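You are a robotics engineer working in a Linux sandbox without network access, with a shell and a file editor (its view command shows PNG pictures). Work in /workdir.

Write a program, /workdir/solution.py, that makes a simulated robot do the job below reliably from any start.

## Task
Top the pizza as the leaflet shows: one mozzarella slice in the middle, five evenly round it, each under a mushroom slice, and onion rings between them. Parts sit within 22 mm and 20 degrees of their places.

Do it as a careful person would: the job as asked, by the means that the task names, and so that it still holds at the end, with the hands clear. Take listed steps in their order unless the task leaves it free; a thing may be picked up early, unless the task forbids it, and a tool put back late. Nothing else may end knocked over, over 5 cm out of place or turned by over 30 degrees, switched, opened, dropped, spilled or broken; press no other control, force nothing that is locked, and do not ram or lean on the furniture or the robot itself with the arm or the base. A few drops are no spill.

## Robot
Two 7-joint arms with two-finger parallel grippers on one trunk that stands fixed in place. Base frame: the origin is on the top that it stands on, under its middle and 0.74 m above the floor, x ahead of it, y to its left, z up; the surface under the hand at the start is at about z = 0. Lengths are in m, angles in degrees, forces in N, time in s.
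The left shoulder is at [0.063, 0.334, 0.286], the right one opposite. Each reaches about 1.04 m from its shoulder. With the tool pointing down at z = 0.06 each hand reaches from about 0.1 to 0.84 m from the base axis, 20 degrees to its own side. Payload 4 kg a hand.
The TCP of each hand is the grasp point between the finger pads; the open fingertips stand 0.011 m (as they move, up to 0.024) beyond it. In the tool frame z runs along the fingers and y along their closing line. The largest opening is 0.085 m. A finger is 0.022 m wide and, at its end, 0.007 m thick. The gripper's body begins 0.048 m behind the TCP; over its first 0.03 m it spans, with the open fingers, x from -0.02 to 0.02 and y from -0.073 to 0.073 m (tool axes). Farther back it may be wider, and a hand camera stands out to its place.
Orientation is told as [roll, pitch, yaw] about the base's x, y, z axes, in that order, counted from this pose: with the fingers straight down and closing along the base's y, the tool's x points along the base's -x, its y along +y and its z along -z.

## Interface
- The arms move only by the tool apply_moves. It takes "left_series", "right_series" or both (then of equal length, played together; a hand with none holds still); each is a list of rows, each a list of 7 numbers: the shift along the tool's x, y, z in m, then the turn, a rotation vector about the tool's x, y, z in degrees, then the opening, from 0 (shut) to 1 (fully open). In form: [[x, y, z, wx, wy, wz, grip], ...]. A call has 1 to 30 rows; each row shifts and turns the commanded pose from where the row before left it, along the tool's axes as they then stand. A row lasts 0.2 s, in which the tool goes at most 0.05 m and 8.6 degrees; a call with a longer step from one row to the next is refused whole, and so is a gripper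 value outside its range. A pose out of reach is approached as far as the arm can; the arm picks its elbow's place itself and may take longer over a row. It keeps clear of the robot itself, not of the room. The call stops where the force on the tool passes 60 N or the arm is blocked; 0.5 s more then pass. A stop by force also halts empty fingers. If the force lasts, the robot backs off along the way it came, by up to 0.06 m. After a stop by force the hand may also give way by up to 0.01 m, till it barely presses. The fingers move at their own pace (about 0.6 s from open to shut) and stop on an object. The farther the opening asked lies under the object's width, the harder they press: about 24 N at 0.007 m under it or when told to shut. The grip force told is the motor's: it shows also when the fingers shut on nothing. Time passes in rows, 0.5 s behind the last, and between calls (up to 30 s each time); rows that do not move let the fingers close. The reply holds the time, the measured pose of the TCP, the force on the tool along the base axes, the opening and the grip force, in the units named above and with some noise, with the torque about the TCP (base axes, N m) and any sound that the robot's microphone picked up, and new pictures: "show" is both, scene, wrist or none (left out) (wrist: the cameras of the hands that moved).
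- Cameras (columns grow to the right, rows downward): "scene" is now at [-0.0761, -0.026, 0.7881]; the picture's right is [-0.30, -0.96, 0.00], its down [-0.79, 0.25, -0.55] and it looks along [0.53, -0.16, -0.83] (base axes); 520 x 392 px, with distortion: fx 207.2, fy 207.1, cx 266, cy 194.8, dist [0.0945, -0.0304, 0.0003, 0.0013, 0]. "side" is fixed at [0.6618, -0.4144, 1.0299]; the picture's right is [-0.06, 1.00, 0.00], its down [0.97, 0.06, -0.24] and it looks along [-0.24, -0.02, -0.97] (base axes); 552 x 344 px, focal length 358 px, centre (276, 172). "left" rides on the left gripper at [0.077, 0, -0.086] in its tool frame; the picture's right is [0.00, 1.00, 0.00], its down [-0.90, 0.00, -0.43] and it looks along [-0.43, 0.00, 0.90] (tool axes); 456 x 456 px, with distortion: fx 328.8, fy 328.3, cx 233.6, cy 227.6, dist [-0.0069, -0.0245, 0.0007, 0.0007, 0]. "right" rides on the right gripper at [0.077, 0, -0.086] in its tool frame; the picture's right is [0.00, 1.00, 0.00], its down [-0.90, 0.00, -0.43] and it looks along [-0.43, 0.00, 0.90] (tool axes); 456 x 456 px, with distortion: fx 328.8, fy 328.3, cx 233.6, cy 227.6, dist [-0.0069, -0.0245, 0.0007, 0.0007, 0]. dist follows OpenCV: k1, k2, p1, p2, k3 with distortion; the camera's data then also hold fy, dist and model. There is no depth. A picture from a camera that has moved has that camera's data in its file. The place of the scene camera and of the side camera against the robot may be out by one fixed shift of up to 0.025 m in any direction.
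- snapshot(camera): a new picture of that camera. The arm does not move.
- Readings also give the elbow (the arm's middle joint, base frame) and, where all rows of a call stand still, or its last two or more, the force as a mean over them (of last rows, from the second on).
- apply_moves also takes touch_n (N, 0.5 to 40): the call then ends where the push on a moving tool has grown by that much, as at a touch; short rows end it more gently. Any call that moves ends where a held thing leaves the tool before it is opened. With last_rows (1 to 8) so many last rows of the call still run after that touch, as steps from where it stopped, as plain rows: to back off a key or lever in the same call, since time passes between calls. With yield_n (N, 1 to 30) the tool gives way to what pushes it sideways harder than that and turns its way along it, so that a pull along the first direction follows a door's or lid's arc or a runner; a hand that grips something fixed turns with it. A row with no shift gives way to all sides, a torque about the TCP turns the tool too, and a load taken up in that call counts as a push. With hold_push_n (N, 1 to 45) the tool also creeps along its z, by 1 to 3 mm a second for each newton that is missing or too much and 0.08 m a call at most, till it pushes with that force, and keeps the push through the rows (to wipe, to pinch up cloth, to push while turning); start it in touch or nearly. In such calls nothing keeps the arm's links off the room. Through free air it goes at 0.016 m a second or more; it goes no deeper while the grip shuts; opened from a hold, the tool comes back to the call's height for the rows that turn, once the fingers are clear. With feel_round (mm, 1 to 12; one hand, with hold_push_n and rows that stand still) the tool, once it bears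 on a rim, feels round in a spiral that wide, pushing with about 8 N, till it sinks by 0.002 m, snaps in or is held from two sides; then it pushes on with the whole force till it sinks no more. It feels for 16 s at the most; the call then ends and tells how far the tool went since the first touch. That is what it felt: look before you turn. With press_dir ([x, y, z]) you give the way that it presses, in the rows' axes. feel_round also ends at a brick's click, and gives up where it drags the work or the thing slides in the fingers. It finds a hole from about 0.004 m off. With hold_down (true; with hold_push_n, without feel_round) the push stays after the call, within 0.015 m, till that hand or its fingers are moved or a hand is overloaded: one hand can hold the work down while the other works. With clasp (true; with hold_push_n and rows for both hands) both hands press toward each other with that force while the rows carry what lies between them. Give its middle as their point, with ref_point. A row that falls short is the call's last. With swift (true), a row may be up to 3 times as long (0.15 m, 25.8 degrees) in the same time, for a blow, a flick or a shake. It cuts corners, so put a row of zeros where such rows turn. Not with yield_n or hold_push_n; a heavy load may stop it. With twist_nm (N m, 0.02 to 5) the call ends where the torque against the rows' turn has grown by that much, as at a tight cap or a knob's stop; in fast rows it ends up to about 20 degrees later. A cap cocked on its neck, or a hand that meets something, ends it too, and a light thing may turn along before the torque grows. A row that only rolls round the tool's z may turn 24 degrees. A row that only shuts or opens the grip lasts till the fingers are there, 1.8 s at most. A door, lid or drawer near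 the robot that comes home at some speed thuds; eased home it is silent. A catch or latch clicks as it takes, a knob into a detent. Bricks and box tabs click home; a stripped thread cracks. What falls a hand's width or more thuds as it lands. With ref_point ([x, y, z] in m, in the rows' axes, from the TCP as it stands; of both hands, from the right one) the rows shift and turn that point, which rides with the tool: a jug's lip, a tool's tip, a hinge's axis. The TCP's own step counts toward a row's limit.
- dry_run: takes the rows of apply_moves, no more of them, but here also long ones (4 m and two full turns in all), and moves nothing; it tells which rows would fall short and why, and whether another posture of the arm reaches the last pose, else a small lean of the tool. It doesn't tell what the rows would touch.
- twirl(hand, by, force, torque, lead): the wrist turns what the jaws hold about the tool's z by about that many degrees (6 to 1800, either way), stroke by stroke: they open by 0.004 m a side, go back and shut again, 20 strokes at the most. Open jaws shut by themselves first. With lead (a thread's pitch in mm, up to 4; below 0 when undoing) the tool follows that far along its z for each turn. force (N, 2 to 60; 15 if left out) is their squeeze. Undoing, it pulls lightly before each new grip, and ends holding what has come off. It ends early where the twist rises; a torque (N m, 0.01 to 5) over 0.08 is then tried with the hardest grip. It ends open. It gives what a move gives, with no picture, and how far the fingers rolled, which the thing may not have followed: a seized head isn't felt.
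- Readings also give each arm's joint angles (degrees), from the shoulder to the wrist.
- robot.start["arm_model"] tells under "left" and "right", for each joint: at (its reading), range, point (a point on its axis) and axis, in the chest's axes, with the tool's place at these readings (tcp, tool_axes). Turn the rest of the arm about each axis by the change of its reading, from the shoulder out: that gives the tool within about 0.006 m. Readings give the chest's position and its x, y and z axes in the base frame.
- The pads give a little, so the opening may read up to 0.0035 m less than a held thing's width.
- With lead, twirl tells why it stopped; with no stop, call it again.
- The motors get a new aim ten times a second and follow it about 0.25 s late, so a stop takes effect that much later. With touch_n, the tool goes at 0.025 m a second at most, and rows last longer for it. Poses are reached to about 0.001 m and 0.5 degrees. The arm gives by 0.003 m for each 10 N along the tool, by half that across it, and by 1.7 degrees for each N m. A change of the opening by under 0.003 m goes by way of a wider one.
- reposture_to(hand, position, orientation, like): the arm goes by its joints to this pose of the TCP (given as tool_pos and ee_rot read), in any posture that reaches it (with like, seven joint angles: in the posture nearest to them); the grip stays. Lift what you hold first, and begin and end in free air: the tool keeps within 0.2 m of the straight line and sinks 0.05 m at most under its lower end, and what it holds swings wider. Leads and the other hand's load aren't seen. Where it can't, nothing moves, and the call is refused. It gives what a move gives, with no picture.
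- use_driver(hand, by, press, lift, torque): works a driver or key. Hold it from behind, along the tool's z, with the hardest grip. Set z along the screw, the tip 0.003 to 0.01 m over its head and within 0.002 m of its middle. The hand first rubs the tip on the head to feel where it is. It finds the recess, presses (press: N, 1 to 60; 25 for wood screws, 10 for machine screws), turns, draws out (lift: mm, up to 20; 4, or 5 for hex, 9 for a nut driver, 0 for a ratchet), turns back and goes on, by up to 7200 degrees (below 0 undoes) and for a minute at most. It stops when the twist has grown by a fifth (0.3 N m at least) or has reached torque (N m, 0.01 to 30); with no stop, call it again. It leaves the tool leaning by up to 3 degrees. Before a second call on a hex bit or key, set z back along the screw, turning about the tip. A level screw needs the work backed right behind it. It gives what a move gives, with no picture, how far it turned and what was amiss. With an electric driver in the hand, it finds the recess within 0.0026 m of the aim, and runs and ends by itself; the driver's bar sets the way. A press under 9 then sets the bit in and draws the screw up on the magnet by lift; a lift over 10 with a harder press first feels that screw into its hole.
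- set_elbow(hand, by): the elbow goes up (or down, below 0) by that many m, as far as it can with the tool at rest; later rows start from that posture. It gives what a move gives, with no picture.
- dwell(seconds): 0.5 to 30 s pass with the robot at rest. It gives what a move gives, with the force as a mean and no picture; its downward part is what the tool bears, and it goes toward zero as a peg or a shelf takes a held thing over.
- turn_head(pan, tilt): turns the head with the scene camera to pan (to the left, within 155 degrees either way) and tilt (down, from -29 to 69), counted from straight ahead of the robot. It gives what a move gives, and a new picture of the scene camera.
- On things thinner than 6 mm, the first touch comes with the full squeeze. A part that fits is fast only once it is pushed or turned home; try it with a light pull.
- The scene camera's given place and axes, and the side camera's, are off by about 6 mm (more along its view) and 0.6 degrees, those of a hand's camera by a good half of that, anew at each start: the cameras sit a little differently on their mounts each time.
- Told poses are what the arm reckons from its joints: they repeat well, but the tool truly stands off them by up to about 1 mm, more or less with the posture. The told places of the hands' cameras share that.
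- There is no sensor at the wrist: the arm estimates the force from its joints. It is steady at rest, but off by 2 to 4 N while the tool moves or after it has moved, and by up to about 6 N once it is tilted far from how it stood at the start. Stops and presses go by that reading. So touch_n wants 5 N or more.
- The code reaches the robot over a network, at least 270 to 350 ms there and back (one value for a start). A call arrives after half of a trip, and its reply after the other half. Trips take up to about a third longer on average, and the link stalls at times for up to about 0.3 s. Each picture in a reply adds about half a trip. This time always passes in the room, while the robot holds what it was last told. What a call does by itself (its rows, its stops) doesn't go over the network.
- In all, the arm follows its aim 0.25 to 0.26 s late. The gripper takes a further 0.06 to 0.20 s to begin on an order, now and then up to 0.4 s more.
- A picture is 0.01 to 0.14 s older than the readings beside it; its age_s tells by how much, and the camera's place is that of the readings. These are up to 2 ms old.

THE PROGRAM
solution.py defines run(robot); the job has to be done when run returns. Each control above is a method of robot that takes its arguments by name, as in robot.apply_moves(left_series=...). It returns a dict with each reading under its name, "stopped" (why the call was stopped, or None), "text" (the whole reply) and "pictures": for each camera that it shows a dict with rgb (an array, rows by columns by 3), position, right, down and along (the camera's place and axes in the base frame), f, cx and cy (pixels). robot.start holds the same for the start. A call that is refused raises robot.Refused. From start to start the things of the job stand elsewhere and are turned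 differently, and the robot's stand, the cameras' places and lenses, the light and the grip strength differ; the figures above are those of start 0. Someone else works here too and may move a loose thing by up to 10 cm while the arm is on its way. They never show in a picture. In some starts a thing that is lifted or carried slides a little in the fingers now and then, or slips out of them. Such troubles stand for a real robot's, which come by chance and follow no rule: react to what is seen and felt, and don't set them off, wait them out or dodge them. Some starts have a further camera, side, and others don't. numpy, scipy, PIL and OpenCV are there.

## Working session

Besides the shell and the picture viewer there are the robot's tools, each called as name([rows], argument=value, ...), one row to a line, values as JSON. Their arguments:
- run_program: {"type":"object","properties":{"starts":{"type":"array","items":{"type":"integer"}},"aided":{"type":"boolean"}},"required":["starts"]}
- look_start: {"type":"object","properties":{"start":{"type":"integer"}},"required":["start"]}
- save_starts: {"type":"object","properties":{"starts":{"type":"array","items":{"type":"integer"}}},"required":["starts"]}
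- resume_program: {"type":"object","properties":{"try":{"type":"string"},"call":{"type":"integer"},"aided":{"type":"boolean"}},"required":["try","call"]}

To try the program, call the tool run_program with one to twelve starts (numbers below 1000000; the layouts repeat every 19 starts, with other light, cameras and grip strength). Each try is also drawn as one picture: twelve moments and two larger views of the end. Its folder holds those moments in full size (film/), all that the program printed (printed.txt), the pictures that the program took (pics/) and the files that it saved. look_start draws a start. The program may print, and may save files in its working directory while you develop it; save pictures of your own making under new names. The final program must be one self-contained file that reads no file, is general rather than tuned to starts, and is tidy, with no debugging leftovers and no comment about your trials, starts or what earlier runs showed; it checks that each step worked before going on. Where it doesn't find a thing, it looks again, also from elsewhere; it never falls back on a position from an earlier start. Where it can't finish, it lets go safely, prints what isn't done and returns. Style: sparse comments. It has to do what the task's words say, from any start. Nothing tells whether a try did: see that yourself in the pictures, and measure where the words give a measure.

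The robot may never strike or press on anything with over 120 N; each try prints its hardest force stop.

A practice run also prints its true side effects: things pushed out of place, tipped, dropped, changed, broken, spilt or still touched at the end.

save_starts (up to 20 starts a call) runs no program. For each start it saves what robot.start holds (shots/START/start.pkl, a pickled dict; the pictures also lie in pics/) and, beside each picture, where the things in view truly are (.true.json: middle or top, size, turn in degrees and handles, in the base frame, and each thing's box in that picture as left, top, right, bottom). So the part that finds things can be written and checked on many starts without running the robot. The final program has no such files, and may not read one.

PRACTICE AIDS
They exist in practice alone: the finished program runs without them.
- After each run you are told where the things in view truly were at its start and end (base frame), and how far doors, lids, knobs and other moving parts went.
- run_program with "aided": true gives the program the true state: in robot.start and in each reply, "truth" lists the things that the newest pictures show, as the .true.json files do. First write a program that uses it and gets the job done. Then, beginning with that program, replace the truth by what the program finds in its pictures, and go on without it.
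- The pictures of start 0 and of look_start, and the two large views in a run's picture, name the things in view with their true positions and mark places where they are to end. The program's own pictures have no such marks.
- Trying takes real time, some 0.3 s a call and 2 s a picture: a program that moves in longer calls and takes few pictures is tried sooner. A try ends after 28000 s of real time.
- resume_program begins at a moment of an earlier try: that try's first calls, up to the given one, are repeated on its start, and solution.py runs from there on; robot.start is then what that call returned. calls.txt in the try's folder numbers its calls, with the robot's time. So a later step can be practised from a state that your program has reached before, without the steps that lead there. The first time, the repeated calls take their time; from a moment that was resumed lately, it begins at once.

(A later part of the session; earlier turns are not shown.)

run_program(starts=[167,168,169,170,171,172,173,174,175])

```text
start 167: the program ran to its end; ended at 474 s after 199 calls; force stops 0; side effects: none; picture: runs/052_start167/film.png
truly, at the start (base frame, m): pizza base middle [0.344, 0.027, 0.008], turned -94.0 degrees; mozzarella slice middle [0.248, 0.343, 0.017], turned 117.0 degrees; mozzarella slice middle [0.258, 0.256, 0.017], turned -176.0 degrees; mozzarella slice middle [0.337, 0.354, 0.017], turned -109.0 degrees; mozzarella slice middle [0.347, 0.266, 0.017], turned -42.0 degrees; mozzarella slice middle [0.426, 0.364, 0.017], turned 25.0 degrees; mozzarella slice middle [0.437, 0.277, 0.017], turned 92.0 degrees; mushroom slice middle [0.262, -0.182, 0.017], turned 110.0 degrees; mushroom slice middle [0.262, -0.25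, 0.017], turned 177.0 degrees; mushroom slice middle [0.262, -0.318, 0.017], turned -116.0 degrees; mushroom slice middle [0.334, -0.182, 0.017], turned -49.0 degrees; mushroom slice middle [0.334, -0.25, 0.017], turned 18.0 degrees; onion ring middle [0.406, -0.182, 0.017], turned 110.0 degrees; onion ring middle [0.406, -0.25, 0.017], turned 177.0 degrees; onion ring middle [0.406, -0.318, 0.017], turned -116.0 degrees; onion ring middle [0.478, -0.182, 0.017], turned -49.0 degrees
truly, at the end (base frame, m): pizza base middle [0.344, 0.027, 0.008], turned -94.0 degrees; mozzarella slice middle [0.281, -0.017, 0.015], turned -95.0 degrees; mozzarella slice middle [0.364, 0.099, 0.015], turned -92.0 degrees; mozzarella slice middle [0.418, 0.026, 0.015], turned -88.0 degrees; mozzarella slice middle [0.343, 0.028, 0.015], turned -89.0 degrees; mozzarella slice middle [0.282, 0.068, 0.015], turned -88.0 degrees; mozzarella slice middle [0.367, -0.044, 0.015], turned -89.0 degrees; mushroom slice middle [0.282, -0.018, 0.024], turned 127.0 degrees; mushroom slice middle [0.366, -0.043, 0.024], turned -161.0 degrees; mushroom slice middle [0.418, 0.026, 0.024], turned -89.0 degrees; mushroom slice middle [0.364, 0.098, 0.024], turned -17.0 degrees; mushroom slice middle [0.282, 0.07, 0.024], turned 55.0 degrees; onion ring middle [0.421, 0.082, 0.015], turned 130.0 degrees; onion ring middle [0.314, -0.067, 0.015], turned -169.0 degrees; onion ring middle [0.247, 0.026, 0.015], turned -54.0 degrees; onion ring middle [0.421, -0.031, 0.015], turned -40.0 degrees
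The pizza is topped.

start 168: the program ran to its end; ended at 479 s after 202 calls; force stops 0; side effects: none; picture: runs/052_start168/film.png
truly, at the start (base frame, m): pizza base middle [0.37, 0.03, 0.008], turned -90.0 degrees; mozzarella slice middle [0.242, 0.348, 0.017], turned 115.0 degrees; mozzarella slice middle [0.25, 0.261, 0.017], turned -178.0 degrees; mozzarella slice middle [0.331, 0.356, 0.017], turned -111.0 degrees; mozzarella slice middle [0.339, 0.269, 0.017], turned -44.0 degrees; mozzarella slice middle [0.421, 0.364, 0.017], turned 23.0 degrees; mozzarella slice middle [0.429, 0.277, 0.017], turned 90.0 degrees; mushroom slice middle [0.255, -0.2, 0.017], turned 113.0 degrees; mushroom slice middle [0.257, -0.268, 0.017], turned 180.0 degrees; mushroom slice middle [0.26, -0.336, 0.017], turned -113.0 degrees; mushroom slice middle [0.326, -0.198, 0.017], turned -46.0 degrees; mushroom slice middle [0.329, -0.266, 0.017], turned 21.0 degrees; onion ring middle [0.398, -0.194, 0.017], turned 113.0 degrees; onion ring middle [0.401, -0.262, 0.017], turned 180.0 degrees; onion ring middle [0.404, -0.33, 0.017], turned -113.0 degrees; onion ring middle [0.47, -0.191, 0.017], turned -46.0 degrees
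truly, at the end (base frame, m): pizza base middle [0.37, 0.03, 0.008], turned -90.0 degrees; mozzarella slice middle [0.447, 0.028, 0.015], turned -92.0 degrees; mozzarella slice middle [0.309, 0.074, 0.015], turned -94.0 degrees; mozzarella slice middle [0.394, 0.101, 0.015], turned -91.0 degrees; mozzarella slice middle [0.369, 0.029, 0.015], turned -92.0 degrees; mozzarella slice middle [0.392, -0.042, 0.015], turned -88.0 degrees; mozzarella slice middle [0.31, -0.013, 0.015], turned -91.0 degrees; mushroom slice middle [0.31, -0.012, 0.024], turned 126.0 degrees; mushroom slice middle [0.394, -0.042, 0.024], turned -163.0 degrees; mushroom slice middle [0.446, 0.029, 0.024], turned -91.0 degrees; mushroom slice middle [0.395, 0.102, 0.024], turned -19.0 degrees; mushroom slice middle [0.311, 0.074, 0.024], turned 53.0 degrees; onion ring middle [0.449, 0.086, 0.015], turned 132.0 degrees; onion ring middle [0.343, 0.122, 0.015], turned -149.0 degrees; onion ring middle [0.446, -0.026, 0.015], turned -76.0 degrees; onion ring middle [0.34, -0.061, 0.015], turned -35.0 degrees
The pizza is topped.

start 169: the program ran to its end; ended at 570 s after 261 calls; force stops 0; side effects: none; picture: runs/052_start169/film.png
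truly, at the start (base frame, m): pizza base middle [0.346, 0.027, 0.008], turned -88.0 degrees; mozzarella slice middle [0.278, 0.362, 0.017], turned 102.0 degrees; mozzarella slice middle [0.266, 0.275, 0.017], turned 169.0 degrees; mozzarella slice middle [0.367, 0.35, 0.017], turned -124.0 degrees; mozzarella slice middle [0.355, 0.263, 0.017], turned -57.0 degrees; mozzarella slice middle [0.457, 0.338, 0.017], turned 10.0 degrees; mozzarella slice middle [0.445, 0.251, 0.017], turned 77.0 degrees; mushroom slice middle [0.257, -0.198, 0.017], turned 110.0 degrees; mushroom slice middle [0.257, -0.265, 0.017], turned 177.0 degrees; mushroom slice middle [0.257, -0.334, 0.017], turned -116.0 degrees; mushroom slice middle [0.328, -0.198, 0.017], turned -49.0 degrees; mushroom slice middle [0.329, -0.266, 0.017], turned 18.0 degrees; onion ring middle [0.4, -0.197, 0.017], turned 110.0 degrees; onion ring middle [0.401, -0.265, 0.017], turned 177.0 degrees; onion ring middle [0.401, -0.333, 0.017], turned -116.0 degrees; onion ring middle [0.472, -0.196, 0.017], turned -49.0 degrees
truly, at the end (base frame, m): pizza base middle [0.346, 0.027, 0.008], turned -88.0 degrees; mozzarella slice middle [0.286, -0.019, 0.015], turned -92.0 degrees; mozzarella slice middle [0.368, 0.098, 0.015], turned -88.0 degrees; mozzarella slice middle [0.421, 0.027, 0.015], turned -87.0 degrees; mozzarella slice middle [0.347, 0.027, 0.015], turned -89.0 degrees; mozzarella slice middle [0.286, 0.068, 0.015], turned -87.0 degrees; mozzarella slice middle [0.37, -0.045, 0.015], turned -91.0 degrees; mushroom slice middle [0.287, -0.018, 0.024], turned 128.0 degrees; mushroom slice middle [0.37, -0.043, 0.024], turned -161.0 degrees; mushroom slice middle [0.422, 0.026, 0.024], turned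 -89.0 degrees; mushroom slice middle [0.368, 0.097, 0.024], turned -17.0 degrees; mushroom slice middle [0.286, 0.07, 0.024], turned 55.0 degrees; onion ring middle [0.251, 0.025, 0.015], turned 157.0 degrees; onion ring middle [0.316, 0.117, 0.015], turned -150.0 degrees; onion ring middle [0.424, -0.029, 0.015], turned -76.0 degrees; onion ring middle [0.424, 0.085, 0.015], turned 3.0 degrees
The pizza is topped.

start 170: the program ran to its end; ended at 473 s after 211 calls; force stops 0; side effects: none; picture: runs/052_start170/film.png
truly, at the start (base frame, m): pizza base middle [0.345, 0.034, 0.008], turned -89.0 degrees; mozzarella slice middle [0.286, 0.345, 0.017], turned 111.0 degrees; mozzarella slice middle [0.288, 0.257, 0.017], turned 178.0 degrees; mozzarella slice middle [0.376, 0.348, 0.017], turned -115.0 degrees; mozzarella slice middle [0.378, 0.26, 0.017], turned -48.0 degrees; mozzarella slice middle [0.482, 0.348, 0.017], turned 154.0 degrees; mozzarella slice middle [0.468, 0.262, 0.017], turned 86.0 degrees; mushroom slice middle [0.262, -0.182, 0.017], turned 110.0 degrees; mushroom slice middle [0.262, -0.25, 0.017], turned 177.0 degrees; mushroom slice middle [0.262, -0.318, 0.017], turned -116.0 degrees; mushroom slice middle [0.334, -0.182, 0.017], turned -49.0 degrees; mushroom slice middle [0.334, -0.25, 0.017], turned 18.0 degrees; onion ring middle [0.406, -0.182, 0.017], turned 110.0 degrees; onion ring middle [0.406, -0.25, 0.017], turned 177.0 degrees; onion ring middle [0.406, -0.318, 0.017], turned -116.0 degrees; onion ring middle [0.478, -0.182, 0.017], turned -49.0 degrees
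truly, at the end (base frame, m): pizza base middle [0.345, 0.034, 0.008], turned -89.0 degrees; mozzarella slice middle [0.284, -0.009, 0.015], turned -90.0 degrees; mozzarella slice middle [0.369, 0.104, 0.015], turned -92.0 degrees; mozzarella slice middle [0.285, 0.079, 0.015], turned -85.0 degrees; mozzarella slice middle [0.345, 0.034, 0.015], turned -90.0 degrees; mozzarella slice middle [0.419, 0.035, 0.015], turned -90.0 degrees; mozzarella slice middle [0.367, -0.038, 0.015], turned -91.0 degrees; mushroom slice middle [0.283, -0.012, 0.024], turned 126.0 degrees; mushroom slice middle [0.369, -0.038, 0.024], turned -162.0 degrees; mushroom slice middle [0.42, 0.034, 0.024], turned -91.0 degrees; mushroom slice middle [0.369, 0.104, 0.024], turned -18.0 degrees; mushroom slice middle [0.285, 0.077, 0.024], turned 54.0 degrees; onion ring middle [0.424, 0.09, 0.015], turned 129.0 degrees; onion ring middle [0.316, -0.057, 0.015], turned -170.0 degrees; onion ring middle [0.249, 0.035, 0.015], turned -54.0 degrees; onion ring middle [0.422, -0.024, 0.015], turned -41.0 degrees
The mozzarella slice was not found as expected; looking again.
The pizza is topped.

start 171: the program ran to its end; ended at 462 s after 206 calls; force stops 0; side effects: none; picture: runs/052_start171/film.png
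truly, at the start (base frame, m): pizza base middle [0.487, -0.336, 0.008], turned -43.0 degrees; mozzarella slice middle [0.207, -0.161, 0.017], turned 154.0 degrees; mozzarella slice middle [0.268, -0.224, 0.017], turned -139.0 degrees; mozzarella slice middle [0.271, -0.098, 0.017], turned -72.0 degrees; mozzarella slice middle [0.333, -0.161, 0.017], turned -5.0 degrees; mozzarella slice middle [0.336, -0.035, 0.017], turned 62.0 degrees; mozzarella slice middle [0.397, -0.098, 0.017], turned 129.0 degrees; mushroom slice middle [0.569, -0.559, 0.017], turned 157.0 degrees; mushroom slice middle [0.618, -0.606, 0.017], turned -136.0 degrees; mushroom slice middle [0.667, -0.653, 0.017], turned -69.0 degrees; mushroom slice middle [0.618, -0.508, 0.017], turned -2.0 degrees; mushroom slice middle [0.668, -0.554, 0.017], turned 65.0 degrees; onion ring middle [0.668, -0.455, 0.017], turned 157.0 degrees; onion ring middle [0.717, -0.501, 0.017], turned -136.0 degrees; onion ring middle [0.767, -0.548, 0.017], turned -69.0 degrees; onion ring middle [0.717, -0.402, 0.017], turned -2.0 degrees
truly, at the end (base frame, m): pizza base middle [0.487, -0.336, 0.008], turned -43.0 degrees; mozzarella slice middle [0.475, -0.409, 0.015], turned -45.0 degrees; mozzarella slice middle [0.453, -0.269, 0.015], turned -43.0 degrees; mozzarella slice middle [0.54, -0.283, 0.015], turned -44.0 degrees; mozzarella slice middle [0.481, -0.337, 0.015], turned -44.0 degrees; mozzarella slice middle [0.413, -0.348, 0.015], turned -41.0 degrees; mozzarella slice middle [0.555, -0.37, 0.015], turned -46.0 degrees; mushroom slice middle [0.474, -0.41, 0.024], turned 171.0 degrees; mushroom slice middle [0.553, -0.37, 0.024], turned -117.0 degrees; mushroom slice middle [0.541, -0.284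, 0.024], turned -45.0 degrees; mushroom slice middle [0.453, -0.27, 0.024], turned 27.0 degrees; mushroom slice middle [0.413, -0.348, 0.024], turned 99.0 degrees; onion ring middle [0.403, -0.292, 0.015], turned -155.0 degrees; onion ring middle [0.53, -0.422, 0.015], turned -124.0 degrees; onion ring middle [0.502, -0.242, 0.015], turned -63.0 degrees; onion ring middle [0.583, -0.321, 0.015], turned 6.0 degrees
The mozzarella slice slipped out of the fingers; looking for it.
The pizza is topped.

start 172: the program ran to its end; ended at 542 s after 249 calls; force stops 0; side effects: none; picture: runs/052_start172/film.png
truly, at the start (base frame, m): pizza base middle [0.346, 0.039, 0.008], turned -88.0 degrees; mozzarella slice middle [0.272, 0.363, 0.017], turned 107.0 degrees; mozzarella slice middle [0.267, 0.275, 0.017], turned 174.0 degrees; mozzarella slice middle [0.362, 0.357, 0.017], turned -119.0 degrees; mozzarella slice middle [0.357, 0.269, 0.017], turned -52.0 degrees; mozzarella slice middle [0.452, 0.352, 0.017], turned 15.0 degrees; mozzarella slice middle [0.446, 0.264, 0.017], turned 82.0 degrees; mushroom slice middle [0.263, -0.182, 0.017], turned 110.0 degrees; mushroom slice middle [0.262, -0.249, 0.017], turned 177.0 degrees; mushroom slice middle [0.262, -0.318, 0.017], turned -116.0 degrees; mushroom slice middle [0.334, -0.182, 0.017], turned -49.0 degrees; mushroom slice middle [0.334, -0.25, 0.017], turned 18.0 degrees; onion ring middle [0.406, -0.182, 0.017], turned 110.0 degrees; onion ring middle [0.406, -0.25, 0.017], turned 177.0 degrees; onion ring middle [0.406, -0.318, 0.017], turned -116.0 degrees; onion ring middle [0.478, -0.182, 0.017], turned -49.0 degrees
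truly, at the end (base frame, m): pizza base middle [0.346, 0.039, 0.008], turned -88.0 degrees; mozzarella slice middle [0.283, -0.005, 0.015], turned -95.0 degrees; mozzarella slice middle [0.369, 0.11, 0.015], turned -84.0 degrees; mozzarella slice middle [0.421, 0.038, 0.015], turned -90.0 degrees; mozzarella slice middle [0.346, 0.037, 0.015], turned -89.0 degrees; mozzarella slice middle [0.286, 0.083, 0.015], turned -87.0 degrees; mozzarella slice middle [0.369, -0.032, 0.015], turned -91.0 degrees; mushroom slice middle [0.285, -0.004, 0.024], turned 126.0 degrees; mushroom slice middle [0.368, -0.033, 0.024], turned -163.0 degrees; mushroom slice middle [0.422, 0.038, 0.024], turned -90.0 degrees; mushroom slice middle [0.37, 0.109, 0.024], turned -18.0 degrees; mushroom slice middle [0.286, 0.083, 0.024], turned 54.0 degrees; onion ring middle [0.424, 0.094, 0.015], turned 125.0 degrees; onion ring middle [0.316, -0.052, 0.015], turned -170.0 degrees; onion ring middle [0.249, 0.039, 0.015], turned -54.0 degrees; onion ring middle [0.422, -0.018, 0.015], turned -41.0 degrees
The pizza is topped.

start 173: the program ran to its end; ended at 492 s after 208 calls; force stops 0; side effects: none; picture: runs/052_start173/film.png
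truly, at the start (base frame, m): pizza base middle [0.365, 0.029, 0.008], turned -89.0 degrees; mozzarella slice middle [0.253, 0.335, 0.017], turned 110.0 degrees; mozzarella slice middle [0.254, 0.247, 0.017], turned 177.0 degrees; mozzarella slice middle [0.343, 0.336, 0.017], turned -116.0 degrees; mozzarella slice middle [0.344, 0.248, 0.017], turned -49.0 degrees; mozzarella slice middle [0.433, 0.337, 0.017], turned 18.0 degrees; mozzarella slice middle [0.434, 0.249, 0.017], turned 85.0 degrees; mushroom slice middle [0.264, -0.18, 0.017], turned 110.0 degrees; mushroom slice middle [0.263, -0.248, 0.017], turned 177.0 degrees; mushroom slice middle [0.263, -0.316, 0.017], turned -116.0 degrees; mushroom slice middle [0.335, -0.181, 0.017], turned -49.0 degrees; mushroom slice middle [0.336, -0.249, 0.017], turned 18.0 degrees; onion ring middle [0.408, -0.181, 0.017], turned 110.0 degrees; onion ring middle [0.407, -0.249, 0.017], turned 177.0 degrees; onion ring middle [0.407, -0.317, 0.017], turned -116.0 degrees; onion ring middle [0.48, -0.181, 0.017], turned -49.0 degrees
truly, at the end (base frame, m): pizza base middle [0.365, 0.029, 0.008], turned -89.0 degrees; mozzarella slice middle [0.305, -0.016, 0.015], turned -91.0 degrees; mozzarella slice middle [0.387, 0.099, 0.015], turned -86.0 degrees; mozzarella slice middle [0.439, 0.027, 0.015], turned -88.0 degrees; mozzarella slice middle [0.365, 0.029, 0.015], turned -89.0 degrees; mozzarella slice middle [0.305, 0.071, 0.015], turned -89.0 degrees; mozzarella slice middle [0.388, -0.042, 0.015], turned -89.0 degrees; mushroom slice middle [0.305, -0.016, 0.024], turned 127.0 degrees; mushroom slice middle [0.388, -0.043, 0.024], turned -161.0 degrees; mushroom slice middle [0.44, 0.028, 0.024],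 turned -89.0 degrees; mushroom slice middle [0.388, 0.099, 0.024], turned -18.0 degrees; mushroom slice middle [0.305, 0.073, 0.024], turned 55.0 degrees; onion ring middle [0.336, 0.119, 0.015], turned 128.0 degrees; onion ring middle [0.443, 0.085, 0.015], turned -162.0 degrees; onion ring middle [0.267, 0.027, 0.015], turned -55.0 degrees; onion ring middle [0.442, -0.029, 0.015], turned -41.0 degrees
The onion ring was not found as expected; looking again.
The pizza is topped.

start 174: the program ran to its end; ended at 459 s after 191 calls; force stops 0; side effects: none; picture: runs/052_start174/film.png
truly, at the start (base frame, m): pizza base middle [0.399, -0.246, 0.008], turned -45.0 degrees; mozzarella slice middle [0.126, -0.087, 0.017], turned 157.0 degrees; mozzarella slice middle [0.19, -0.147, 0.017], turned -136.0 degrees; mozzarella slice middle [0.188, -0.021, 0.017], turned -69.0 degrees; mozzarella slice middle [0.251, -0.082, 0.017], turned -2.0 degrees; mozzarella slice middle [0.249, 0.044, 0.017], turned 65.0 degrees; mozzarella slice middle [0.313, -0.016, 0.017], turned 132.0 degrees; mushroom slice middle [0.491, -0.473, 0.017], turned 155.0 degrees; mushroom slice middle [0.538, -0.521, 0.017], turned -138.0 degrees; mushroom slice middle [0.586, -0.57, 0.017], turned -71.0 degrees; mushroom slice middle [0.542, -0.423, 0.017], turned -4.0 degrees; mushroom slice middle [0.59, -0.471, 0.017], turned 63.0 degrees; onion ring middle [0.593, -0.372, 0.017], turned 155.0 degrees; onion ring middle [0.641, -0.42, 0.017], turned -138.0 degrees; onion ring middle [0.689, -0.468, 0.017], turned -71.0 degrees; onion ring middle [0.643, -0.321, 0.017], turned -4.0 degrees
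truly, at the end (base frame, m): pizza base middle [0.401, -0.245, 0.008], turned -45.0 degrees; mozzarella slice middle [0.391, -0.319, 0.015], turned -43.0 degrees; mozzarella slice middle [0.368, -0.179, 0.015], turned -43.0 degrees; mozzarella slice middle [0.455, -0.192, 0.015], turned -41.0 degrees; mozzarella slice middle [0.405, -0.243, 0.015], turned -45.0 degrees; mozzarella slice middle [0.327, -0.256, 0.015], turned -43.0 degrees; mozzarella slice middle [0.468, -0.278, 0.015], turned -46.0 degrees; mushroom slice middle [0.388, -0.319, 0.024], turned 171.0 degrees; mushroom slice middle [0.469, -0.277, 0.024], turned -117.0 degrees; mushroom slice middle [0.455, -0.192, 0.024], turned -45.0 degrees; mushroom slice middle [0.367, -0.18, 0.024], turned 27.0 degrees; mushroom slice middle [0.328, -0.258, 0.024], turned 99.0 degrees; onion ring middle [0.418, -0.151, 0.015], turned 175.0 degrees; onion ring middle [0.446, -0.33, 0.015], turned -125.0 degrees; onion ring middle [0.317, -0.203, 0.015], turned -22.0 degrees; onion ring middle [0.5, -0.23, 0.015], turned 5.0 degrees
The pizza is topped.

start 175: the program ran to its end; ended at 469 s after 203 calls; force stops 0; side effects: none; picture: runs/052_start175/film.png
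truly, at the start (base frame, m): pizza base middle [0.417, -0.247, 0.008], turned -45.0 degrees; mozzarella slice middle [0.117, -0.116, 0.017], turned 159.0 degrees; mozzarella slice middle [0.183, -0.174, 0.017], turned -134.0 degrees; mozzarella slice middle [0.177, -0.048, 0.017], turned -67.0 degrees; mozzarella slice middle [0.243, -0.106, 0.017], turned 0.0 degrees; mozzarella slice middle [0.236, 0.019, 0.017], turned 67.0 degrees; mozzarella slice middle [0.302, -0.039, 0.017], turned 134.0 degrees; mushroom slice middle [0.491, -0.473, 0.017], turned 155.0 degrees; mushroom slice middle [0.538, -0.521, 0.017], turned -138.0 degrees; mushroom slice middle [0.586, -0.57, 0.017], turned -71.0 degrees; mushroom slice middle [0.542, -0.423, 0.017], turned -4.0 degrees; mushroom slice middle [0.59, -0.471, 0.017], turned 63.0 degrees; onion ring middle [0.593, -0.372, 0.017], turned 155.0 degrees; onion ring middle [0.641, -0.42, 0.017], turned -138.0 degrees; onion ring middle [0.689, -0.468, 0.017], turned -71.0 degrees; onion ring middle [0.643, -0.321, 0.017], turned -4.0 degrees
truly, at the end (base frame, m): pizza base middle [0.417, -0.247, 0.008], turned -45.0 degrees; mozzarella slice middle [0.404, -0.322, 0.015], turned -46.0 degrees; mozzarella slice middle [0.383, -0.181, 0.015], turned -44.0 degrees; mozzarella slice middle [0.47, -0.195, 0.015], turned -47.0 degrees; mozzarella slice middle [0.413, -0.246, 0.015], turned -47.0 degrees; mozzarella slice middle [0.343, -0.259, 0.015], turned -45.0 degrees; mozzarella slice middle [0.484, -0.283, 0.015], turned -48.0 degrees; mushroom slice middle [0.405, -0.321, 0.024], turned 170.0 degrees; mushroom slice middle [0.485, -0.283, 0.024], turned -117.0 degrees; mushroom slice middle [0.472, -0.196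, 0.024], turned -45.0 degrees; mushroom slice middle [0.385, -0.182, 0.024], turned 26.0 degrees; mushroom slice middle [0.344, -0.259, 0.024], turned 98.0 degrees; onion ring middle [0.349, -0.315, 0.015], turned 138.0 degrees; onion ring middle [0.461, -0.333, 0.015], turned -126.0 degrees; onion ring middle [0.333, -0.203, 0.015], turned -24.0 degrees; onion ring middle [0.513, -0.235, 0.015], turned 4.0 degrees
The mushroom slice was not found as expected; looking again.
The pizza is topped.
```

run_program(starts=[176,177,178,179,180,181,182,183,184,185])

```text
start 176: the program ran to its end; ended at 550 s after 263 calls; force stops 0; side effects: none; picture: runs/053_start176/film.png
truly, at the start (base frame, m): pizza base middle [0.443, -0.231, 0.008], turned -46.0 degrees; mozzarella slice middle [0.147, -0.066, 0.017], turned 157.0 degrees; mozzarella slice middle [0.212, -0.125, 0.017], turned -136.0 degrees; mozzarella slice middle [0.208, 0.001, 0.017], turned -69.0 degrees; mozzarella slice middle [0.272, -0.059, 0.017], turned -2.0 degrees; mozzarella slice middle [0.269, 0.067, 0.017], turned 65.0 degrees; mozzarella slice middle [0.333, 0.007, 0.017], turned 132.0 degrees; mushroom slice middle [0.526, -0.438, 0.017], turned 155.0 degrees; mushroom slice middle [0.574, -0.486, 0.017], turned -138.0 degrees; mushroom slice middle [0.622, -0.535, 0.017], turned -71.0 degrees; mushroom slice middle [0.577, -0.388, 0.017], turned -4.0 degrees; mushroom slice middle [0.626, -0.436, 0.017], turned 63.0 degrees; onion ring middle [0.628, -0.337, 0.017], turned 155.0 degrees; onion ring middle [0.676, -0.385, 0.017], turned -138.0 degrees; onion ring middle [0.724, -0.433, 0.017], turned -71.0 degrees; onion ring middle [0.679, -0.286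, 0.017], turned -4.0 degrees
truly, at the end (base frame, m): pizza base middle [0.443, -0.231, 0.008], turned -46.0 degrees; mozzarella slice middle [0.431, -0.304, 0.015], turned -44.0 degrees; mozzarella slice middle [0.409, -0.164, 0.015], turned -45.0 degrees; mozzarella slice middle [0.495, -0.177, 0.015], turned -48.0 degrees; mozzarella slice middle [0.444, -0.231, 0.015], turned -44.0 degrees; mozzarella slice middle [0.368, -0.242, 0.015], turned -44.0 degrees; mozzarella slice middle [0.509, -0.265, 0.015], turned -49.0 degrees; mushroom slice middle [0.431, -0.305, 0.024], turned 171.0 degrees; mushroom slice middle [0.509, -0.264, 0.024], turned -117.0 degrees; mushroom slice middle [0.495, -0.177, 0.024], turned -44.0 degrees; mushroom slice middle [0.409, -0.165, 0.024], turned 28.0 degrees; mushroom slice middle [0.369, -0.241, 0.024], turned 99.0 degrees; onion ring middle [0.458, -0.135, 0.015], turned 174.0 degrees; onion ring middle [0.375, -0.299, 0.015], turned -153.0 degrees; onion ring middle [0.487, -0.315, 0.015], turned -59.0 degrees; onion ring middle [0.538, -0.216, 0.015], turned 5.0 degrees
The mozzarella slice was not found as expected; looking again.
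The mozzarella slice was not found as expected; looking again.
The mozzarella slice was not found as expected; looking again.
The pizza is topped.

start 177: the program ran to its end; ended at 499 s after 208 calls; force stops 0; side effects: none; picture: runs/053_start177/film.png
truly, at the start (base frame, m): pizza base middle [0.354, 0.031, 0.008], turned -93.0 degrees; mozzarella slice middle [0.258, 0.354, 0.017], turned 108.0 degrees; mozzarella slice middle [0.256, 0.266, 0.017], turned 175.0 degrees; mozzarella slice middle [0.348, 0.352, 0.017], turned -118.0 degrees; mozzarella slice middle [0.346, 0.264, 0.017], turned -51.0 degrees; mozzarella slice middle [0.438, 0.349, 0.017], turned 16.0 degrees; mozzarella slice middle [0.435, 0.261, 0.017], turned 83.0 degrees; mushroom slice middle [0.265, -0.19, 0.017], turned 109.0 degrees; mushroom slice middle [0.263, -0.258, 0.017], turned 176.0 degrees; mushroom slice middle [0.261, -0.326, 0.017], turned -117.0 degrees; mushroom slice middle [0.336, -0.193, 0.017], turned -50.0 degrees; mushroom slice middle [0.335, -0.261, 0.017], turned 17.0 degrees; onion ring middle [0.409, -0.194, 0.017], turned 109.0 degrees; onion ring middle [0.407, -0.262, 0.017], turned 176.0 degrees; onion ring middle [0.405, -0.33, 0.017], turned -117.0 degrees; onion ring middle [0.481, -0.196, 0.017], turned -50.0 degrees
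truly, at the end (base frame, m): pizza base middle [0.354, 0.031, 0.008], turned -93.0 degrees; mozzarella slice middle [0.292, -0.012, 0.015], turned -90.0 degrees; mozzarella slice middle [0.377, 0.103, 0.015], turned -89.0 degrees; mozzarella slice middle [0.43, 0.031, 0.015], turned -91.0 degrees; mozzarella slice middle [0.355, 0.031, 0.015], turned -90.0 degrees; mozzarella slice middle [0.292, 0.076, 0.015], turned -88.0 degrees; mozzarella slice middle [0.378, -0.04, 0.015], turned -88.0 degrees; mushroom slice middle [0.294, -0.011, 0.024], turned 126.0 degrees; mushroom slice middle [0.377, -0.042, 0.024], turned -162.0 degrees; mushroom slice middle [0.429, 0.03, 0.024], turned -90.0 degrees; mushroom slice middle [0.378, 0.102, 0.024], turned -18.0 degrees; mushroom slice middle [0.294, 0.075, 0.024], turned 54.0 degrees; onion ring middle [0.259, 0.03, 0.015], turned 154.0 degrees; onion ring middle [0.325, 0.122, 0.015], turned -153.0 degrees; onion ring middle [0.433, -0.025, 0.015], turned -79.0 degrees; onion ring middle [0.432, 0.088, 0.015], turned 17.0 degrees
The pizza is topped.

start 178: the program ran to its end; ended at 466 s after 197 calls; force stops 0; side effects: none; picture: runs/053_start178/film.png
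truly, at the start (base frame, m): pizza base middle [0.341, 0.032, 0.008], turned -90.0 degrees; mozzarella slice middle [0.257, 0.349, 0.017], turned 115.0 degrees; mozzarella slice middle [0.264, 0.261, 0.017], turned -178.0 degrees; mozzarella slice middle [0.347, 0.356, 0.017], turned -111.0 degrees; mozzarella slice middle [0.354, 0.268, 0.017], turned -44.0 degrees; mozzarella slice middle [0.437, 0.364, 0.017], turned 23.0 degrees; mozzarella slice middle [0.444, 0.276, 0.017], turned 90.0 degrees; mushroom slice middle [0.262, -0.182, 0.017], turned 110.0 degrees; mushroom slice middle [0.262, -0.25, 0.017], turned 177.0 degrees; mushroom slice middle [0.262, -0.318, 0.017], turned -116.0 degrees; mushroom slice middle [0.334, -0.182, 0.017], turned -49.0 degrees; mushroom slice middle [0.334, -0.25, 0.017], turned 18.0 degrees; onion ring middle [0.406, -0.182, 0.017], turned 110.0 degrees; onion ring middle [0.406, -0.25, 0.017], turned 177.0 degrees; onion ring middle [0.406, -0.318, 0.017], turned -116.0 degrees; onion ring middle [0.478, -0.182, 0.017], turned -49.0 degrees
truly, at the end (base frame, m): pizza base middle [0.341, 0.032, 0.008], turned -90.0 degrees; mozzarella slice middle [0.28, -0.012, 0.015], turned -90.0 degrees; mozzarella slice middle [0.364, 0.103, 0.015], turned -92.0 degrees; mozzarella slice middle [0.416, 0.032, 0.015], turned -87.0 degrees; mozzarella slice middle [0.341, 0.032, 0.015], turned -92.0 degrees; mozzarella slice middle [0.281, 0.076, 0.015], turned -88.0 degrees; mozzarella slice middle [0.365, -0.039, 0.015], turned -88.0 degrees; mushroom slice middle [0.281, -0.014, 0.024], turned 126.0 degrees; mushroom slice middle [0.365, -0.04, 0.024], turned -162.0 degrees; mushroom slice middle [0.416, 0.032, 0.024],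 turned -90.0 degrees; mushroom slice middle [0.364, 0.102, 0.024], turned -18.0 degrees; mushroom slice middle [0.281, 0.074, 0.024], turned 54.0 degrees; onion ring middle [0.418, 0.089, 0.015], turned 124.0 degrees; onion ring middle [0.313, -0.06, 0.015], turned -169.0 degrees; onion ring middle [0.244, 0.032, 0.015], turned -54.0 degrees; onion ring middle [0.419, -0.025, 0.015], turned -40.0 degrees
The pizza is topped.

start 179: the program ran to its end; ended at 509 s after 212 calls; force stops 0; side effects: none; picture: runs/053_start179/film.png
truly, at the start (base frame, m): pizza base middle [0.354, 0.032, 0.008], turned -88.0 degrees; mozzarella slice middle [0.27, 0.352, 0.017], turned 107.0 degrees; mozzarella slice middle [0.264, 0.264, 0.017], turned 174.0 degrees; mozzarella slice middle [0.359, 0.346, 0.017], turned -119.0 degrees; mozzarella slice middle [0.354, 0.259, 0.017], turned -52.0 degrees; mozzarella slice middle [0.449, 0.341, 0.017], turned 15.0 degrees; mozzarella slice middle [0.444, 0.253, 0.017], turned 82.0 degrees; mushroom slice middle [0.263, -0.182, 0.017], turned 110.0 degrees; mushroom slice middle [0.262, -0.249, 0.017], turned 177.0 degrees; mushroom slice middle [0.262, -0.318, 0.017], turned -116.0 degrees; mushroom slice middle [0.334, -0.182, 0.017], turned -49.0 degrees; mushroom slice middle [0.334, -0.25, 0.017], turned 18.0 degrees; onion ring middle [0.406, -0.182, 0.017], turned 110.0 degrees; onion ring middle [0.406, -0.25, 0.017], turned 177.0 degrees; onion ring middle [0.406, -0.318, 0.017], turned -116.0 degrees; onion ring middle [0.478, -0.182, 0.017], turned -49.0 degrees
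truly, at the end (base frame, m): pizza base middle [0.354, 0.032, 0.008], turned -88.0 degrees; mozzarella slice middle [0.296, -0.014, 0.015], turned -91.0 degrees; mozzarella slice middle [0.377, 0.102, 0.015], turned -83.0 degrees; mozzarella slice middle [0.43, 0.033, 0.015], turned -84.0 degrees; mozzarella slice middle [0.355, 0.032, 0.015], turned -88.0 degrees; mozzarella slice middle [0.292, 0.076, 0.015], turned -89.0 degrees; mozzarella slice middle [0.377, -0.04, 0.015], turned -89.0 degrees; mushroom slice middle [0.296, -0.012, 0.024], turned 127.0 degrees; mushroom slice middle [0.377, -0.04, 0.024], turned -161.0 degrees; mushroom slice middle [0.429, 0.033, 0.024], turned -89.0 degrees; mushroom slice middle [0.376, 0.104, 0.024], turned -17.0 degrees; mushroom slice middle [0.291, 0.075, 0.024], turned 55.0 degrees; onion ring middle [0.323, 0.124, 0.015], turned 143.0 degrees; onion ring middle [0.431, -0.023, 0.015], turned -159.0 degrees; onion ring middle [0.26, 0.03, 0.015], turned -54.0 degrees; onion ring middle [0.326, -0.06, 0.015], turned -20.0 degrees
The mushroom slice slipped out of the fingers; looking for it.
The onion ring was not found as expected; looking again.
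The pizza is topped.

start 180: the program ran to its end; ended at 442 s after 188 calls; force stops 0; side effects: none; picture: runs/053_start180/film.png
truly, at the start (base frame, m): pizza base middle [0.382, -0.283, 0.008], turned -45.0 degrees; mozzarella slice middle [0.094, -0.125, 0.017], turned 159.0 degrees; mozzarella slice middle [0.161, -0.182, 0.017], turned -134.0 degrees; mozzarella slice middle [0.152, -0.056, 0.017], turned -67.0 degrees; mozzarella slice middle [0.219, -0.113, 0.017], turned 0.0 degrees; mozzarella slice middle [0.211, 0.012, 0.017], turned 67.0 degrees; mozzarella slice middle [0.278, -0.045, 0.017], turned 134.0 degrees; mushroom slice middle [0.456, -0.509, 0.017], turned 155.0 degrees; mushroom slice middle [0.503, -0.557, 0.017], turned -138.0 degrees; mushroom slice middle [0.551, -0.605, 0.017], turned -71.0 degrees; mushroom slice middle [0.506, -0.459, 0.017], turned -4.0 degrees; mushroom slice middle [0.555, -0.507, 0.017], turned 63.0 degrees; onion ring middle [0.557, -0.407, 0.017], turned 155.0 degrees; onion ring middle [0.605, -0.455, 0.017], turned -138.0 degrees; onion ring middle [0.653, -0.503, 0.017], turned -71.0 degrees; onion ring middle [0.608, -0.356, 0.017], turned -4.0 degrees
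truly, at the end (base frame, m): pizza base middle [0.382, -0.283, 0.008], turned -45.0 degrees; mozzarella slice middle [0.37, -0.359, 0.015], turned -44.0 degrees; mozzarella slice middle [0.347, -0.217, 0.015], turned -40.0 degrees; mozzarella slice middle [0.436, -0.23, 0.015], turned -42.0 degrees; mozzarella slice middle [0.377, -0.28, 0.015], turned -45.0 degrees; mozzarella slice middle [0.309, -0.296, 0.015], turned -43.0 degrees; mozzarella slice middle [0.45, -0.319, 0.015], turned -46.0 degrees; mushroom slice middle [0.37, -0.357, 0.024], turned 171.0 degrees; mushroom slice middle [0.449, -0.317, 0.024], turned -117.0 degrees; mushroom slice middle [0.436, -0.23, 0.024], turned -45.0 degrees; mushroom slice middle [0.349, -0.217, 0.024], turned 27.0 degrees; mushroom slice middle [0.309, -0.294, 0.024], turned 100.0 degrees; onion ring middle [0.426, -0.37, 0.015], turned 168.0 degrees; onion ring middle [0.298, -0.239, 0.015], turned -89.0 degrees; onion ring middle [0.314, -0.351, 0.015], turned -72.0 degrees; onion ring middle [0.477, -0.269, 0.015], turned 4.0 degrees
The pizza is topped.

start 181: the program ran to its end; ended at 443 s after 195 calls; force stops 0; side effects: none; picture: runs/053_start181/film.png
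truly, at the start (base frame, m): pizza base middle [0.4, -0.176, 0.008], turned -45.0 degrees; mozzarella slice middle [0.127, -0.01, 0.017], turned 156.0 degrees; mozzarella slice middle [0.191, -0.071, 0.017], turned -137.0 degrees; mozzarella slice middle [0.19, 0.055, 0.017], turned -70.0 degrees; mozzarella slice middle [0.253, -0.006, 0.017], turned -3.0 degrees; mozzarella slice middle [0.252, 0.12, 0.017], turned 64.0 degrees; mozzarella slice middle [0.315, 0.059, 0.017], turned 131.0 degrees; mushroom slice middle [0.502, -0.415, 0.017], turned 157.0 degrees; mushroom slice middle [0.551, -0.462, 0.017], turned -136.0 degrees; mushroom slice middle [0.6, -0.509, 0.017], turned -69.0 degrees; mushroom slice middle [0.551, -0.363, 0.017], turned -2.0 degrees; mushroom slice middle [0.601, -0.41, 0.017], turned 65.0 degrees; onion ring middle [0.601, -0.311, 0.017], turned 157.0 degrees; onion ring middle [0.65, -0.358, 0.017], turned -136.0 degrees; onion ring middle [0.699, -0.404, 0.017], turned -69.0 degrees; onion ring middle [0.65, -0.258, 0.017], turned -2.0 degrees
truly, at the end (base frame, m): pizza base middle [0.4, -0.176, 0.008], turned -45.0 degrees; mozzarella slice middle [0.465, -0.21, 0.015], turned -48.0 degrees; mozzarella slice middle [0.451, -0.124, 0.015], turned -43.0 degrees; mozzarella slice middle [0.398, -0.177, 0.015], turned -46.0 degrees; mozzarella slice middle [0.365, -0.11, 0.015], turned -46.0 degrees; mozzarella slice middle [0.387, -0.251, 0.015], turned -44.0 degrees; mozzarella slice middle [0.325, -0.187, 0.015], turned -45.0 degrees; mushroom slice middle [0.387, -0.248, 0.024], turned 171.0 degrees; mushroom slice middle [0.467, -0.21, 0.024], turned -117.0 degrees; mushroom slice middle [0.454, -0.122, 0.024], turned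 -45.0 degrees; mushroom slice middle [0.365, -0.109, 0.024], turned 27.0 degrees; mushroom slice middle [0.327, -0.187, 0.024], turned 99.0 degrees; onion ring middle [0.495, -0.16, 0.015], turned -134.0 degrees; onion ring middle [0.333, -0.245, 0.015], turned -153.0 degrees; onion ring middle [0.416, -0.082, 0.015], turned -47.0 degrees; onion ring middle [0.445, -0.261, 0.015], turned 10.0 degrees
The pizza is topped.

start 182: the program ran to its end; ended at 448 s after 195 calls; force stops 0; side effects: none; picture: runs/053_start182/film.png
truly, at the start (base frame, m): pizza base middle [0.43, -0.23, 0.008], turned -49.0 degrees; mozzarella slice middle [0.157, -0.056, 0.017], turned 159.0 degrees; mozzarella slice middle [0.223, -0.114, 0.017], turned -134.0 degrees; mozzarella slice middle [0.216, 0.012, 0.017], turned -67.0 degrees; mozzarella slice middle [0.282, -0.046, 0.017], turned 0.0 degrees; mozzarella slice middle [0.275, 0.08, 0.017], turned 67.0 degrees; mozzarella slice middle [0.342, 0.022, 0.017], turned 134.0 degrees; mushroom slice middle [0.532, -0.441, 0.017], turned 150.0 degrees; mushroom slice middle [0.575, -0.494, 0.017], turned -143.0 degrees; mushroom slice middle [0.618, -0.546, 0.017], turned -76.0 degrees; mushroom slice middle [0.587, -0.396, 0.017], turned -9.0 degrees; mushroom slice middle [0.631, -0.448, 0.017], turned 58.0 degrees; onion ring middle [0.642, -0.35, 0.017], turned 150.0 degrees; onion ring middle [0.686, -0.402, 0.017], turned -143.0 degrees; onion ring middle [0.729, -0.454, 0.017], turned -76.0 degrees; onion ring middle [0.697, -0.304, 0.017], turned -9.0 degrees
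truly, at the end (base frame, m): pizza base middle [0.43, -0.23, 0.008], turned -49.0 degrees; mozzarella slice middle [0.42, -0.304, 0.015], turned -46.0 degrees; mozzarella slice middle [0.395, -0.165, 0.015], turned -41.0 degrees; mozzarella slice middle [0.484, -0.178, 0.015], turned -42.0 degrees; mozzarella slice middle [0.433, -0.232, 0.015], turned -42.0 degrees; mozzarella slice middle [0.358, -0.243, 0.015], turned -43.0 degrees; mozzarella slice middle [0.497, -0.263, 0.015], turned -47.0 degrees; mushroom slice middle [0.419, -0.305, 0.024], turned 172.0 degrees; mushroom slice middle [0.498, -0.264, 0.024], turned -116.0 degrees; mushroom slice middle [0.483, -0.177, 0.024], turned -44.0 degrees; mushroom slice middle [0.394, -0.164, 0.024], turned 28.0 degrees; mushroom slice middle [0.357, -0.243, 0.024], turned 100.0 degrees; onion ring middle [0.363, -0.299, 0.015], turned 136.0 degrees; onion ring middle [0.475, -0.317, 0.015], turned -130.0 degrees; onion ring middle [0.345, -0.188, 0.015], turned -28.0 degrees; onion ring middle [0.526, -0.213, 0.015], turned -1.0 degrees
The pizza is topped.

start 183: the program ran to its end; ended at 494 s after 209 calls; force stops 0; side effects: none; picture: runs/053_start183/film.png
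truly, at the start (base frame, m): pizza base middle [0.36, 0.021, 0.008], turned -90.0 degrees; mozzarella slice middle [0.284, 0.358, 0.017], turned 108.0 degrees; mozzarella slice middle [0.281, 0.27, 0.017], turned 175.0 degrees; mozzarella slice middle [0.374, 0.355, 0.017], turned -118.0 degrees; mozzarella slice middle [0.371, 0.267, 0.017], turned -51.0 degrees; mozzarella slice middle [0.464, 0.352, 0.017], turned 16.0 degrees; mozzarella slice middle [0.461, 0.264, 0.017], turned 83.0 degrees; mushroom slice middle [0.258, -0.204, 0.017], turned 113.0 degrees; mushroom slice middle [0.26, -0.272, 0.017], turned 180.0 degrees; mushroom slice middle [0.263, -0.34, 0.017], turned -113.0 degrees; mushroom slice middle [0.329, -0.202, 0.017], turned -46.0 degrees; mushroom slice middle [0.332, -0.27, 0.017], turned 21.0 degrees; onion ring middle [0.401, -0.198, 0.017], turned 113.0 degrees; onion ring middle [0.404, -0.266, 0.017], turned 180.0 degrees; onion ring middle [0.407, -0.334, 0.017], turned -113.0 degrees; onion ring middle [0.473, -0.195, 0.017], turned -46.0 degrees
truly, at the end (base frame, m): pizza base middle [0.36, 0.021, 0.008], turned -90.0 degrees; mozzarella slice middle [0.302, -0.022, 0.015], turned -91.0 degrees; mozzarella slice middle [0.383, 0.094, 0.015], turned -93.0 degrees; mozzarella slice middle [0.436, 0.022, 0.015], turned -87.0 degrees; mozzarella slice middle [0.361, 0.022, 0.015], turned -90.0 degrees; mozzarella slice middle [0.3, 0.065, 0.015], turned -88.0 degrees; mozzarella slice middle [0.384, -0.051, 0.015], turned -89.0 degrees; mushroom slice middle [0.3, -0.023, 0.024], turned 127.0 degrees; mushroom slice middle [0.382, -0.053, 0.024], turned -163.0 degrees; mushroom slice middle [0.436, 0.021, 0.024], turned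 -90.0 degrees; mushroom slice middle [0.384, 0.095, 0.024], turned -18.0 degrees; mushroom slice middle [0.301, 0.064, 0.024], turned 55.0 degrees; onion ring middle [0.265, 0.023, 0.015], turned 159.0 degrees; onion ring middle [0.331, 0.112, 0.015], turned -148.0 degrees; onion ring middle [0.439, -0.035, 0.015], turned -75.0 degrees; onion ring middle [0.437, 0.078, 0.015], turned 5.0 degrees
The pizza is topped.

start 184: the program ran to its end; ended at 443 s after 190 calls; force stops 0; side effects: none; picture: runs/053_start184/film.png
truly, at the start (base frame, m): pizza base middle [0.336, -0.249, 0.008], turned -46.0 degrees; mozzarella slice middle [0.043, -0.113, 0.017], turned 155.0 degrees; mozzarella slice middle [0.105, -0.176, 0.017], turned -138.0 degrees; mozzarella slice middle [0.107, -0.05, 0.017], turned -71.0 degrees; mozzarella slice middle [0.169, -0.113, 0.017], turned -4.0 degrees; mozzarella slice middle [0.171, 0.013, 0.017], turned 63.0 degrees; mozzarella slice middle [0.233, -0.049, 0.017], turned 130.0 degrees; mushroom slice middle [0.428, -0.482, 0.017], turned 153.0 degrees; mushroom slice middle [0.474, -0.532, 0.017], turned -140.0 degrees; mushroom slice middle [0.52, -0.583, 0.017], turned -73.0 degrees; mushroom slice middle [0.481, -0.434, 0.017], turned -6.0 degrees; mushroom slice middle [0.528, -0.484, 0.017], turned 61.0 degrees; onion ring middle [0.534, -0.385, 0.017], turned 153.0 degrees; onion ring middle [0.58, -0.435, 0.017], turned -140.0 degrees; onion ring middle [0.626, -0.485, 0.017], turned -73.0 degrees; onion ring middle [0.587, -0.336, 0.017], turned -6.0 degrees
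truly, at the end (base frame, m): pizza base middle [0.336, -0.249, 0.008], turned -46.0 degrees; mozzarella slice middle [0.324, -0.322, 0.015], turned -43.0 degrees; mozzarella slice middle [0.39, -0.195, 0.015], turned -41.0 degrees; mozzarella slice middle [0.302, -0.182, 0.015], turned -44.0 degrees; mozzarella slice middle [0.401, -0.284, 0.015], turned -43.0 degrees; mozzarella slice middle [0.335, -0.251, 0.015], turned -45.0 degrees; mozzarella slice middle [0.261, -0.262, 0.015], turned -44.0 degrees; mushroom slice middle [0.325, -0.323, 0.024], turned 171.0 degrees; mushroom slice middle [0.404, -0.283, 0.024], turned -116.0 degrees; mushroom slice middle [0.389, -0.195, 0.024], turned -44.0 degrees; mushroom slice middle [0.302, -0.183, 0.024], turned 28.0 degrees; mushroom slice middle [0.262, -0.262, 0.024], turned 100.0 degrees; onion ring middle [0.381, -0.334, 0.015], turned 166.0 degrees; onion ring middle [0.431, -0.234, 0.015], turned -55.0 degrees; onion ring middle [0.25, -0.208, 0.015], turned -24.0 degrees; onion ring middle [0.268, -0.317, 0.015], turned -8.0 degrees
The pizza is topped.

start 185: the program ran to its end; ended at 549 s after 243 calls; force stops 0; side effects: none; picture: runs/053_start185/film.png
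truly, at the start (base frame, m): pizza base middle [0.404, -0.25, 0.008], turned -44.0 degrees; mozzarella slice middle [0.125, -0.083, 0.017], turned 153.0 degrees; mozzarella slice middle [0.185, -0.147, 0.017], turned -140.0 degrees; mozzarella slice middle [0.19, -0.021, 0.017], turned -73.0 degrees; mozzarella slice middle [0.251, -0.085, 0.017], turned -6.0 degrees; mozzarella slice middle [0.256, 0.041, 0.017], turned 61.0 degrees; mozzarella slice middle [0.316, -0.023, 0.017], turned 128.0 degrees; mushroom slice middle [0.491, -0.473, 0.017], turned 155.0 degrees; mushroom slice middle [0.538, -0.521, 0.017], turned -138.0 degrees; mushroom slice middle [0.586, -0.57, 0.017], turned -71.0 degrees; mushroom slice middle [0.542, -0.423, 0.017], turned -4.0 degrees; mushroom slice middle [0.59, -0.471, 0.017], turned 63.0 degrees; onion ring middle [0.593, -0.372, 0.017], turned 155.0 degrees; onion ring middle [0.641, -0.42, 0.017], turned -138.0 degrees; onion ring middle [0.689, -0.468, 0.017], turned -71.0 degrees; onion ring middle [0.643, -0.321, 0.017], turned -4.0 degrees
truly, at the end (base frame, m): pizza base middle [0.404, -0.25, 0.008], turned -44.0 degrees; mozzarella slice middle [0.392, -0.323, 0.015], turned -48.0 degrees; mozzarella slice middle [0.37, -0.183, 0.015], turned -43.0 degrees; mozzarella slice middle [0.457, -0.197, 0.015], turned -45.0 degrees; mozzarella slice middle [0.399, -0.248, 0.015], turned -46.0 degrees; mozzarella slice middle [0.331, -0.261, 0.015], turned -43.0 degrees; mozzarella slice middle [0.47, -0.283, 0.015], turned -46.0 degrees; mushroom slice middle [0.392, -0.324, 0.024], turned 171.0 degrees; mushroom slice middle [0.47, -0.283, 0.024], turned -117.0 degrees; mushroom slice middle [0.457, -0.197, 0.024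], turned -45.0 degrees; mushroom slice middle [0.371, -0.183, 0.024], turned 29.0 degrees; mushroom slice middle [0.331, -0.26, 0.024], turned 99.0 degrees; onion ring middle [0.336, -0.317, 0.015], turned 138.0 degrees; onion ring middle [0.448, -0.336, 0.015], turned -125.0 degrees; onion ring middle [0.319, -0.205, 0.015], turned -23.0 degrees; onion ring middle [0.499, -0.235, 0.015], turned 21.0 degrees
The mushroom slice was not found as expected; looking again.
The pizza is topped.
```

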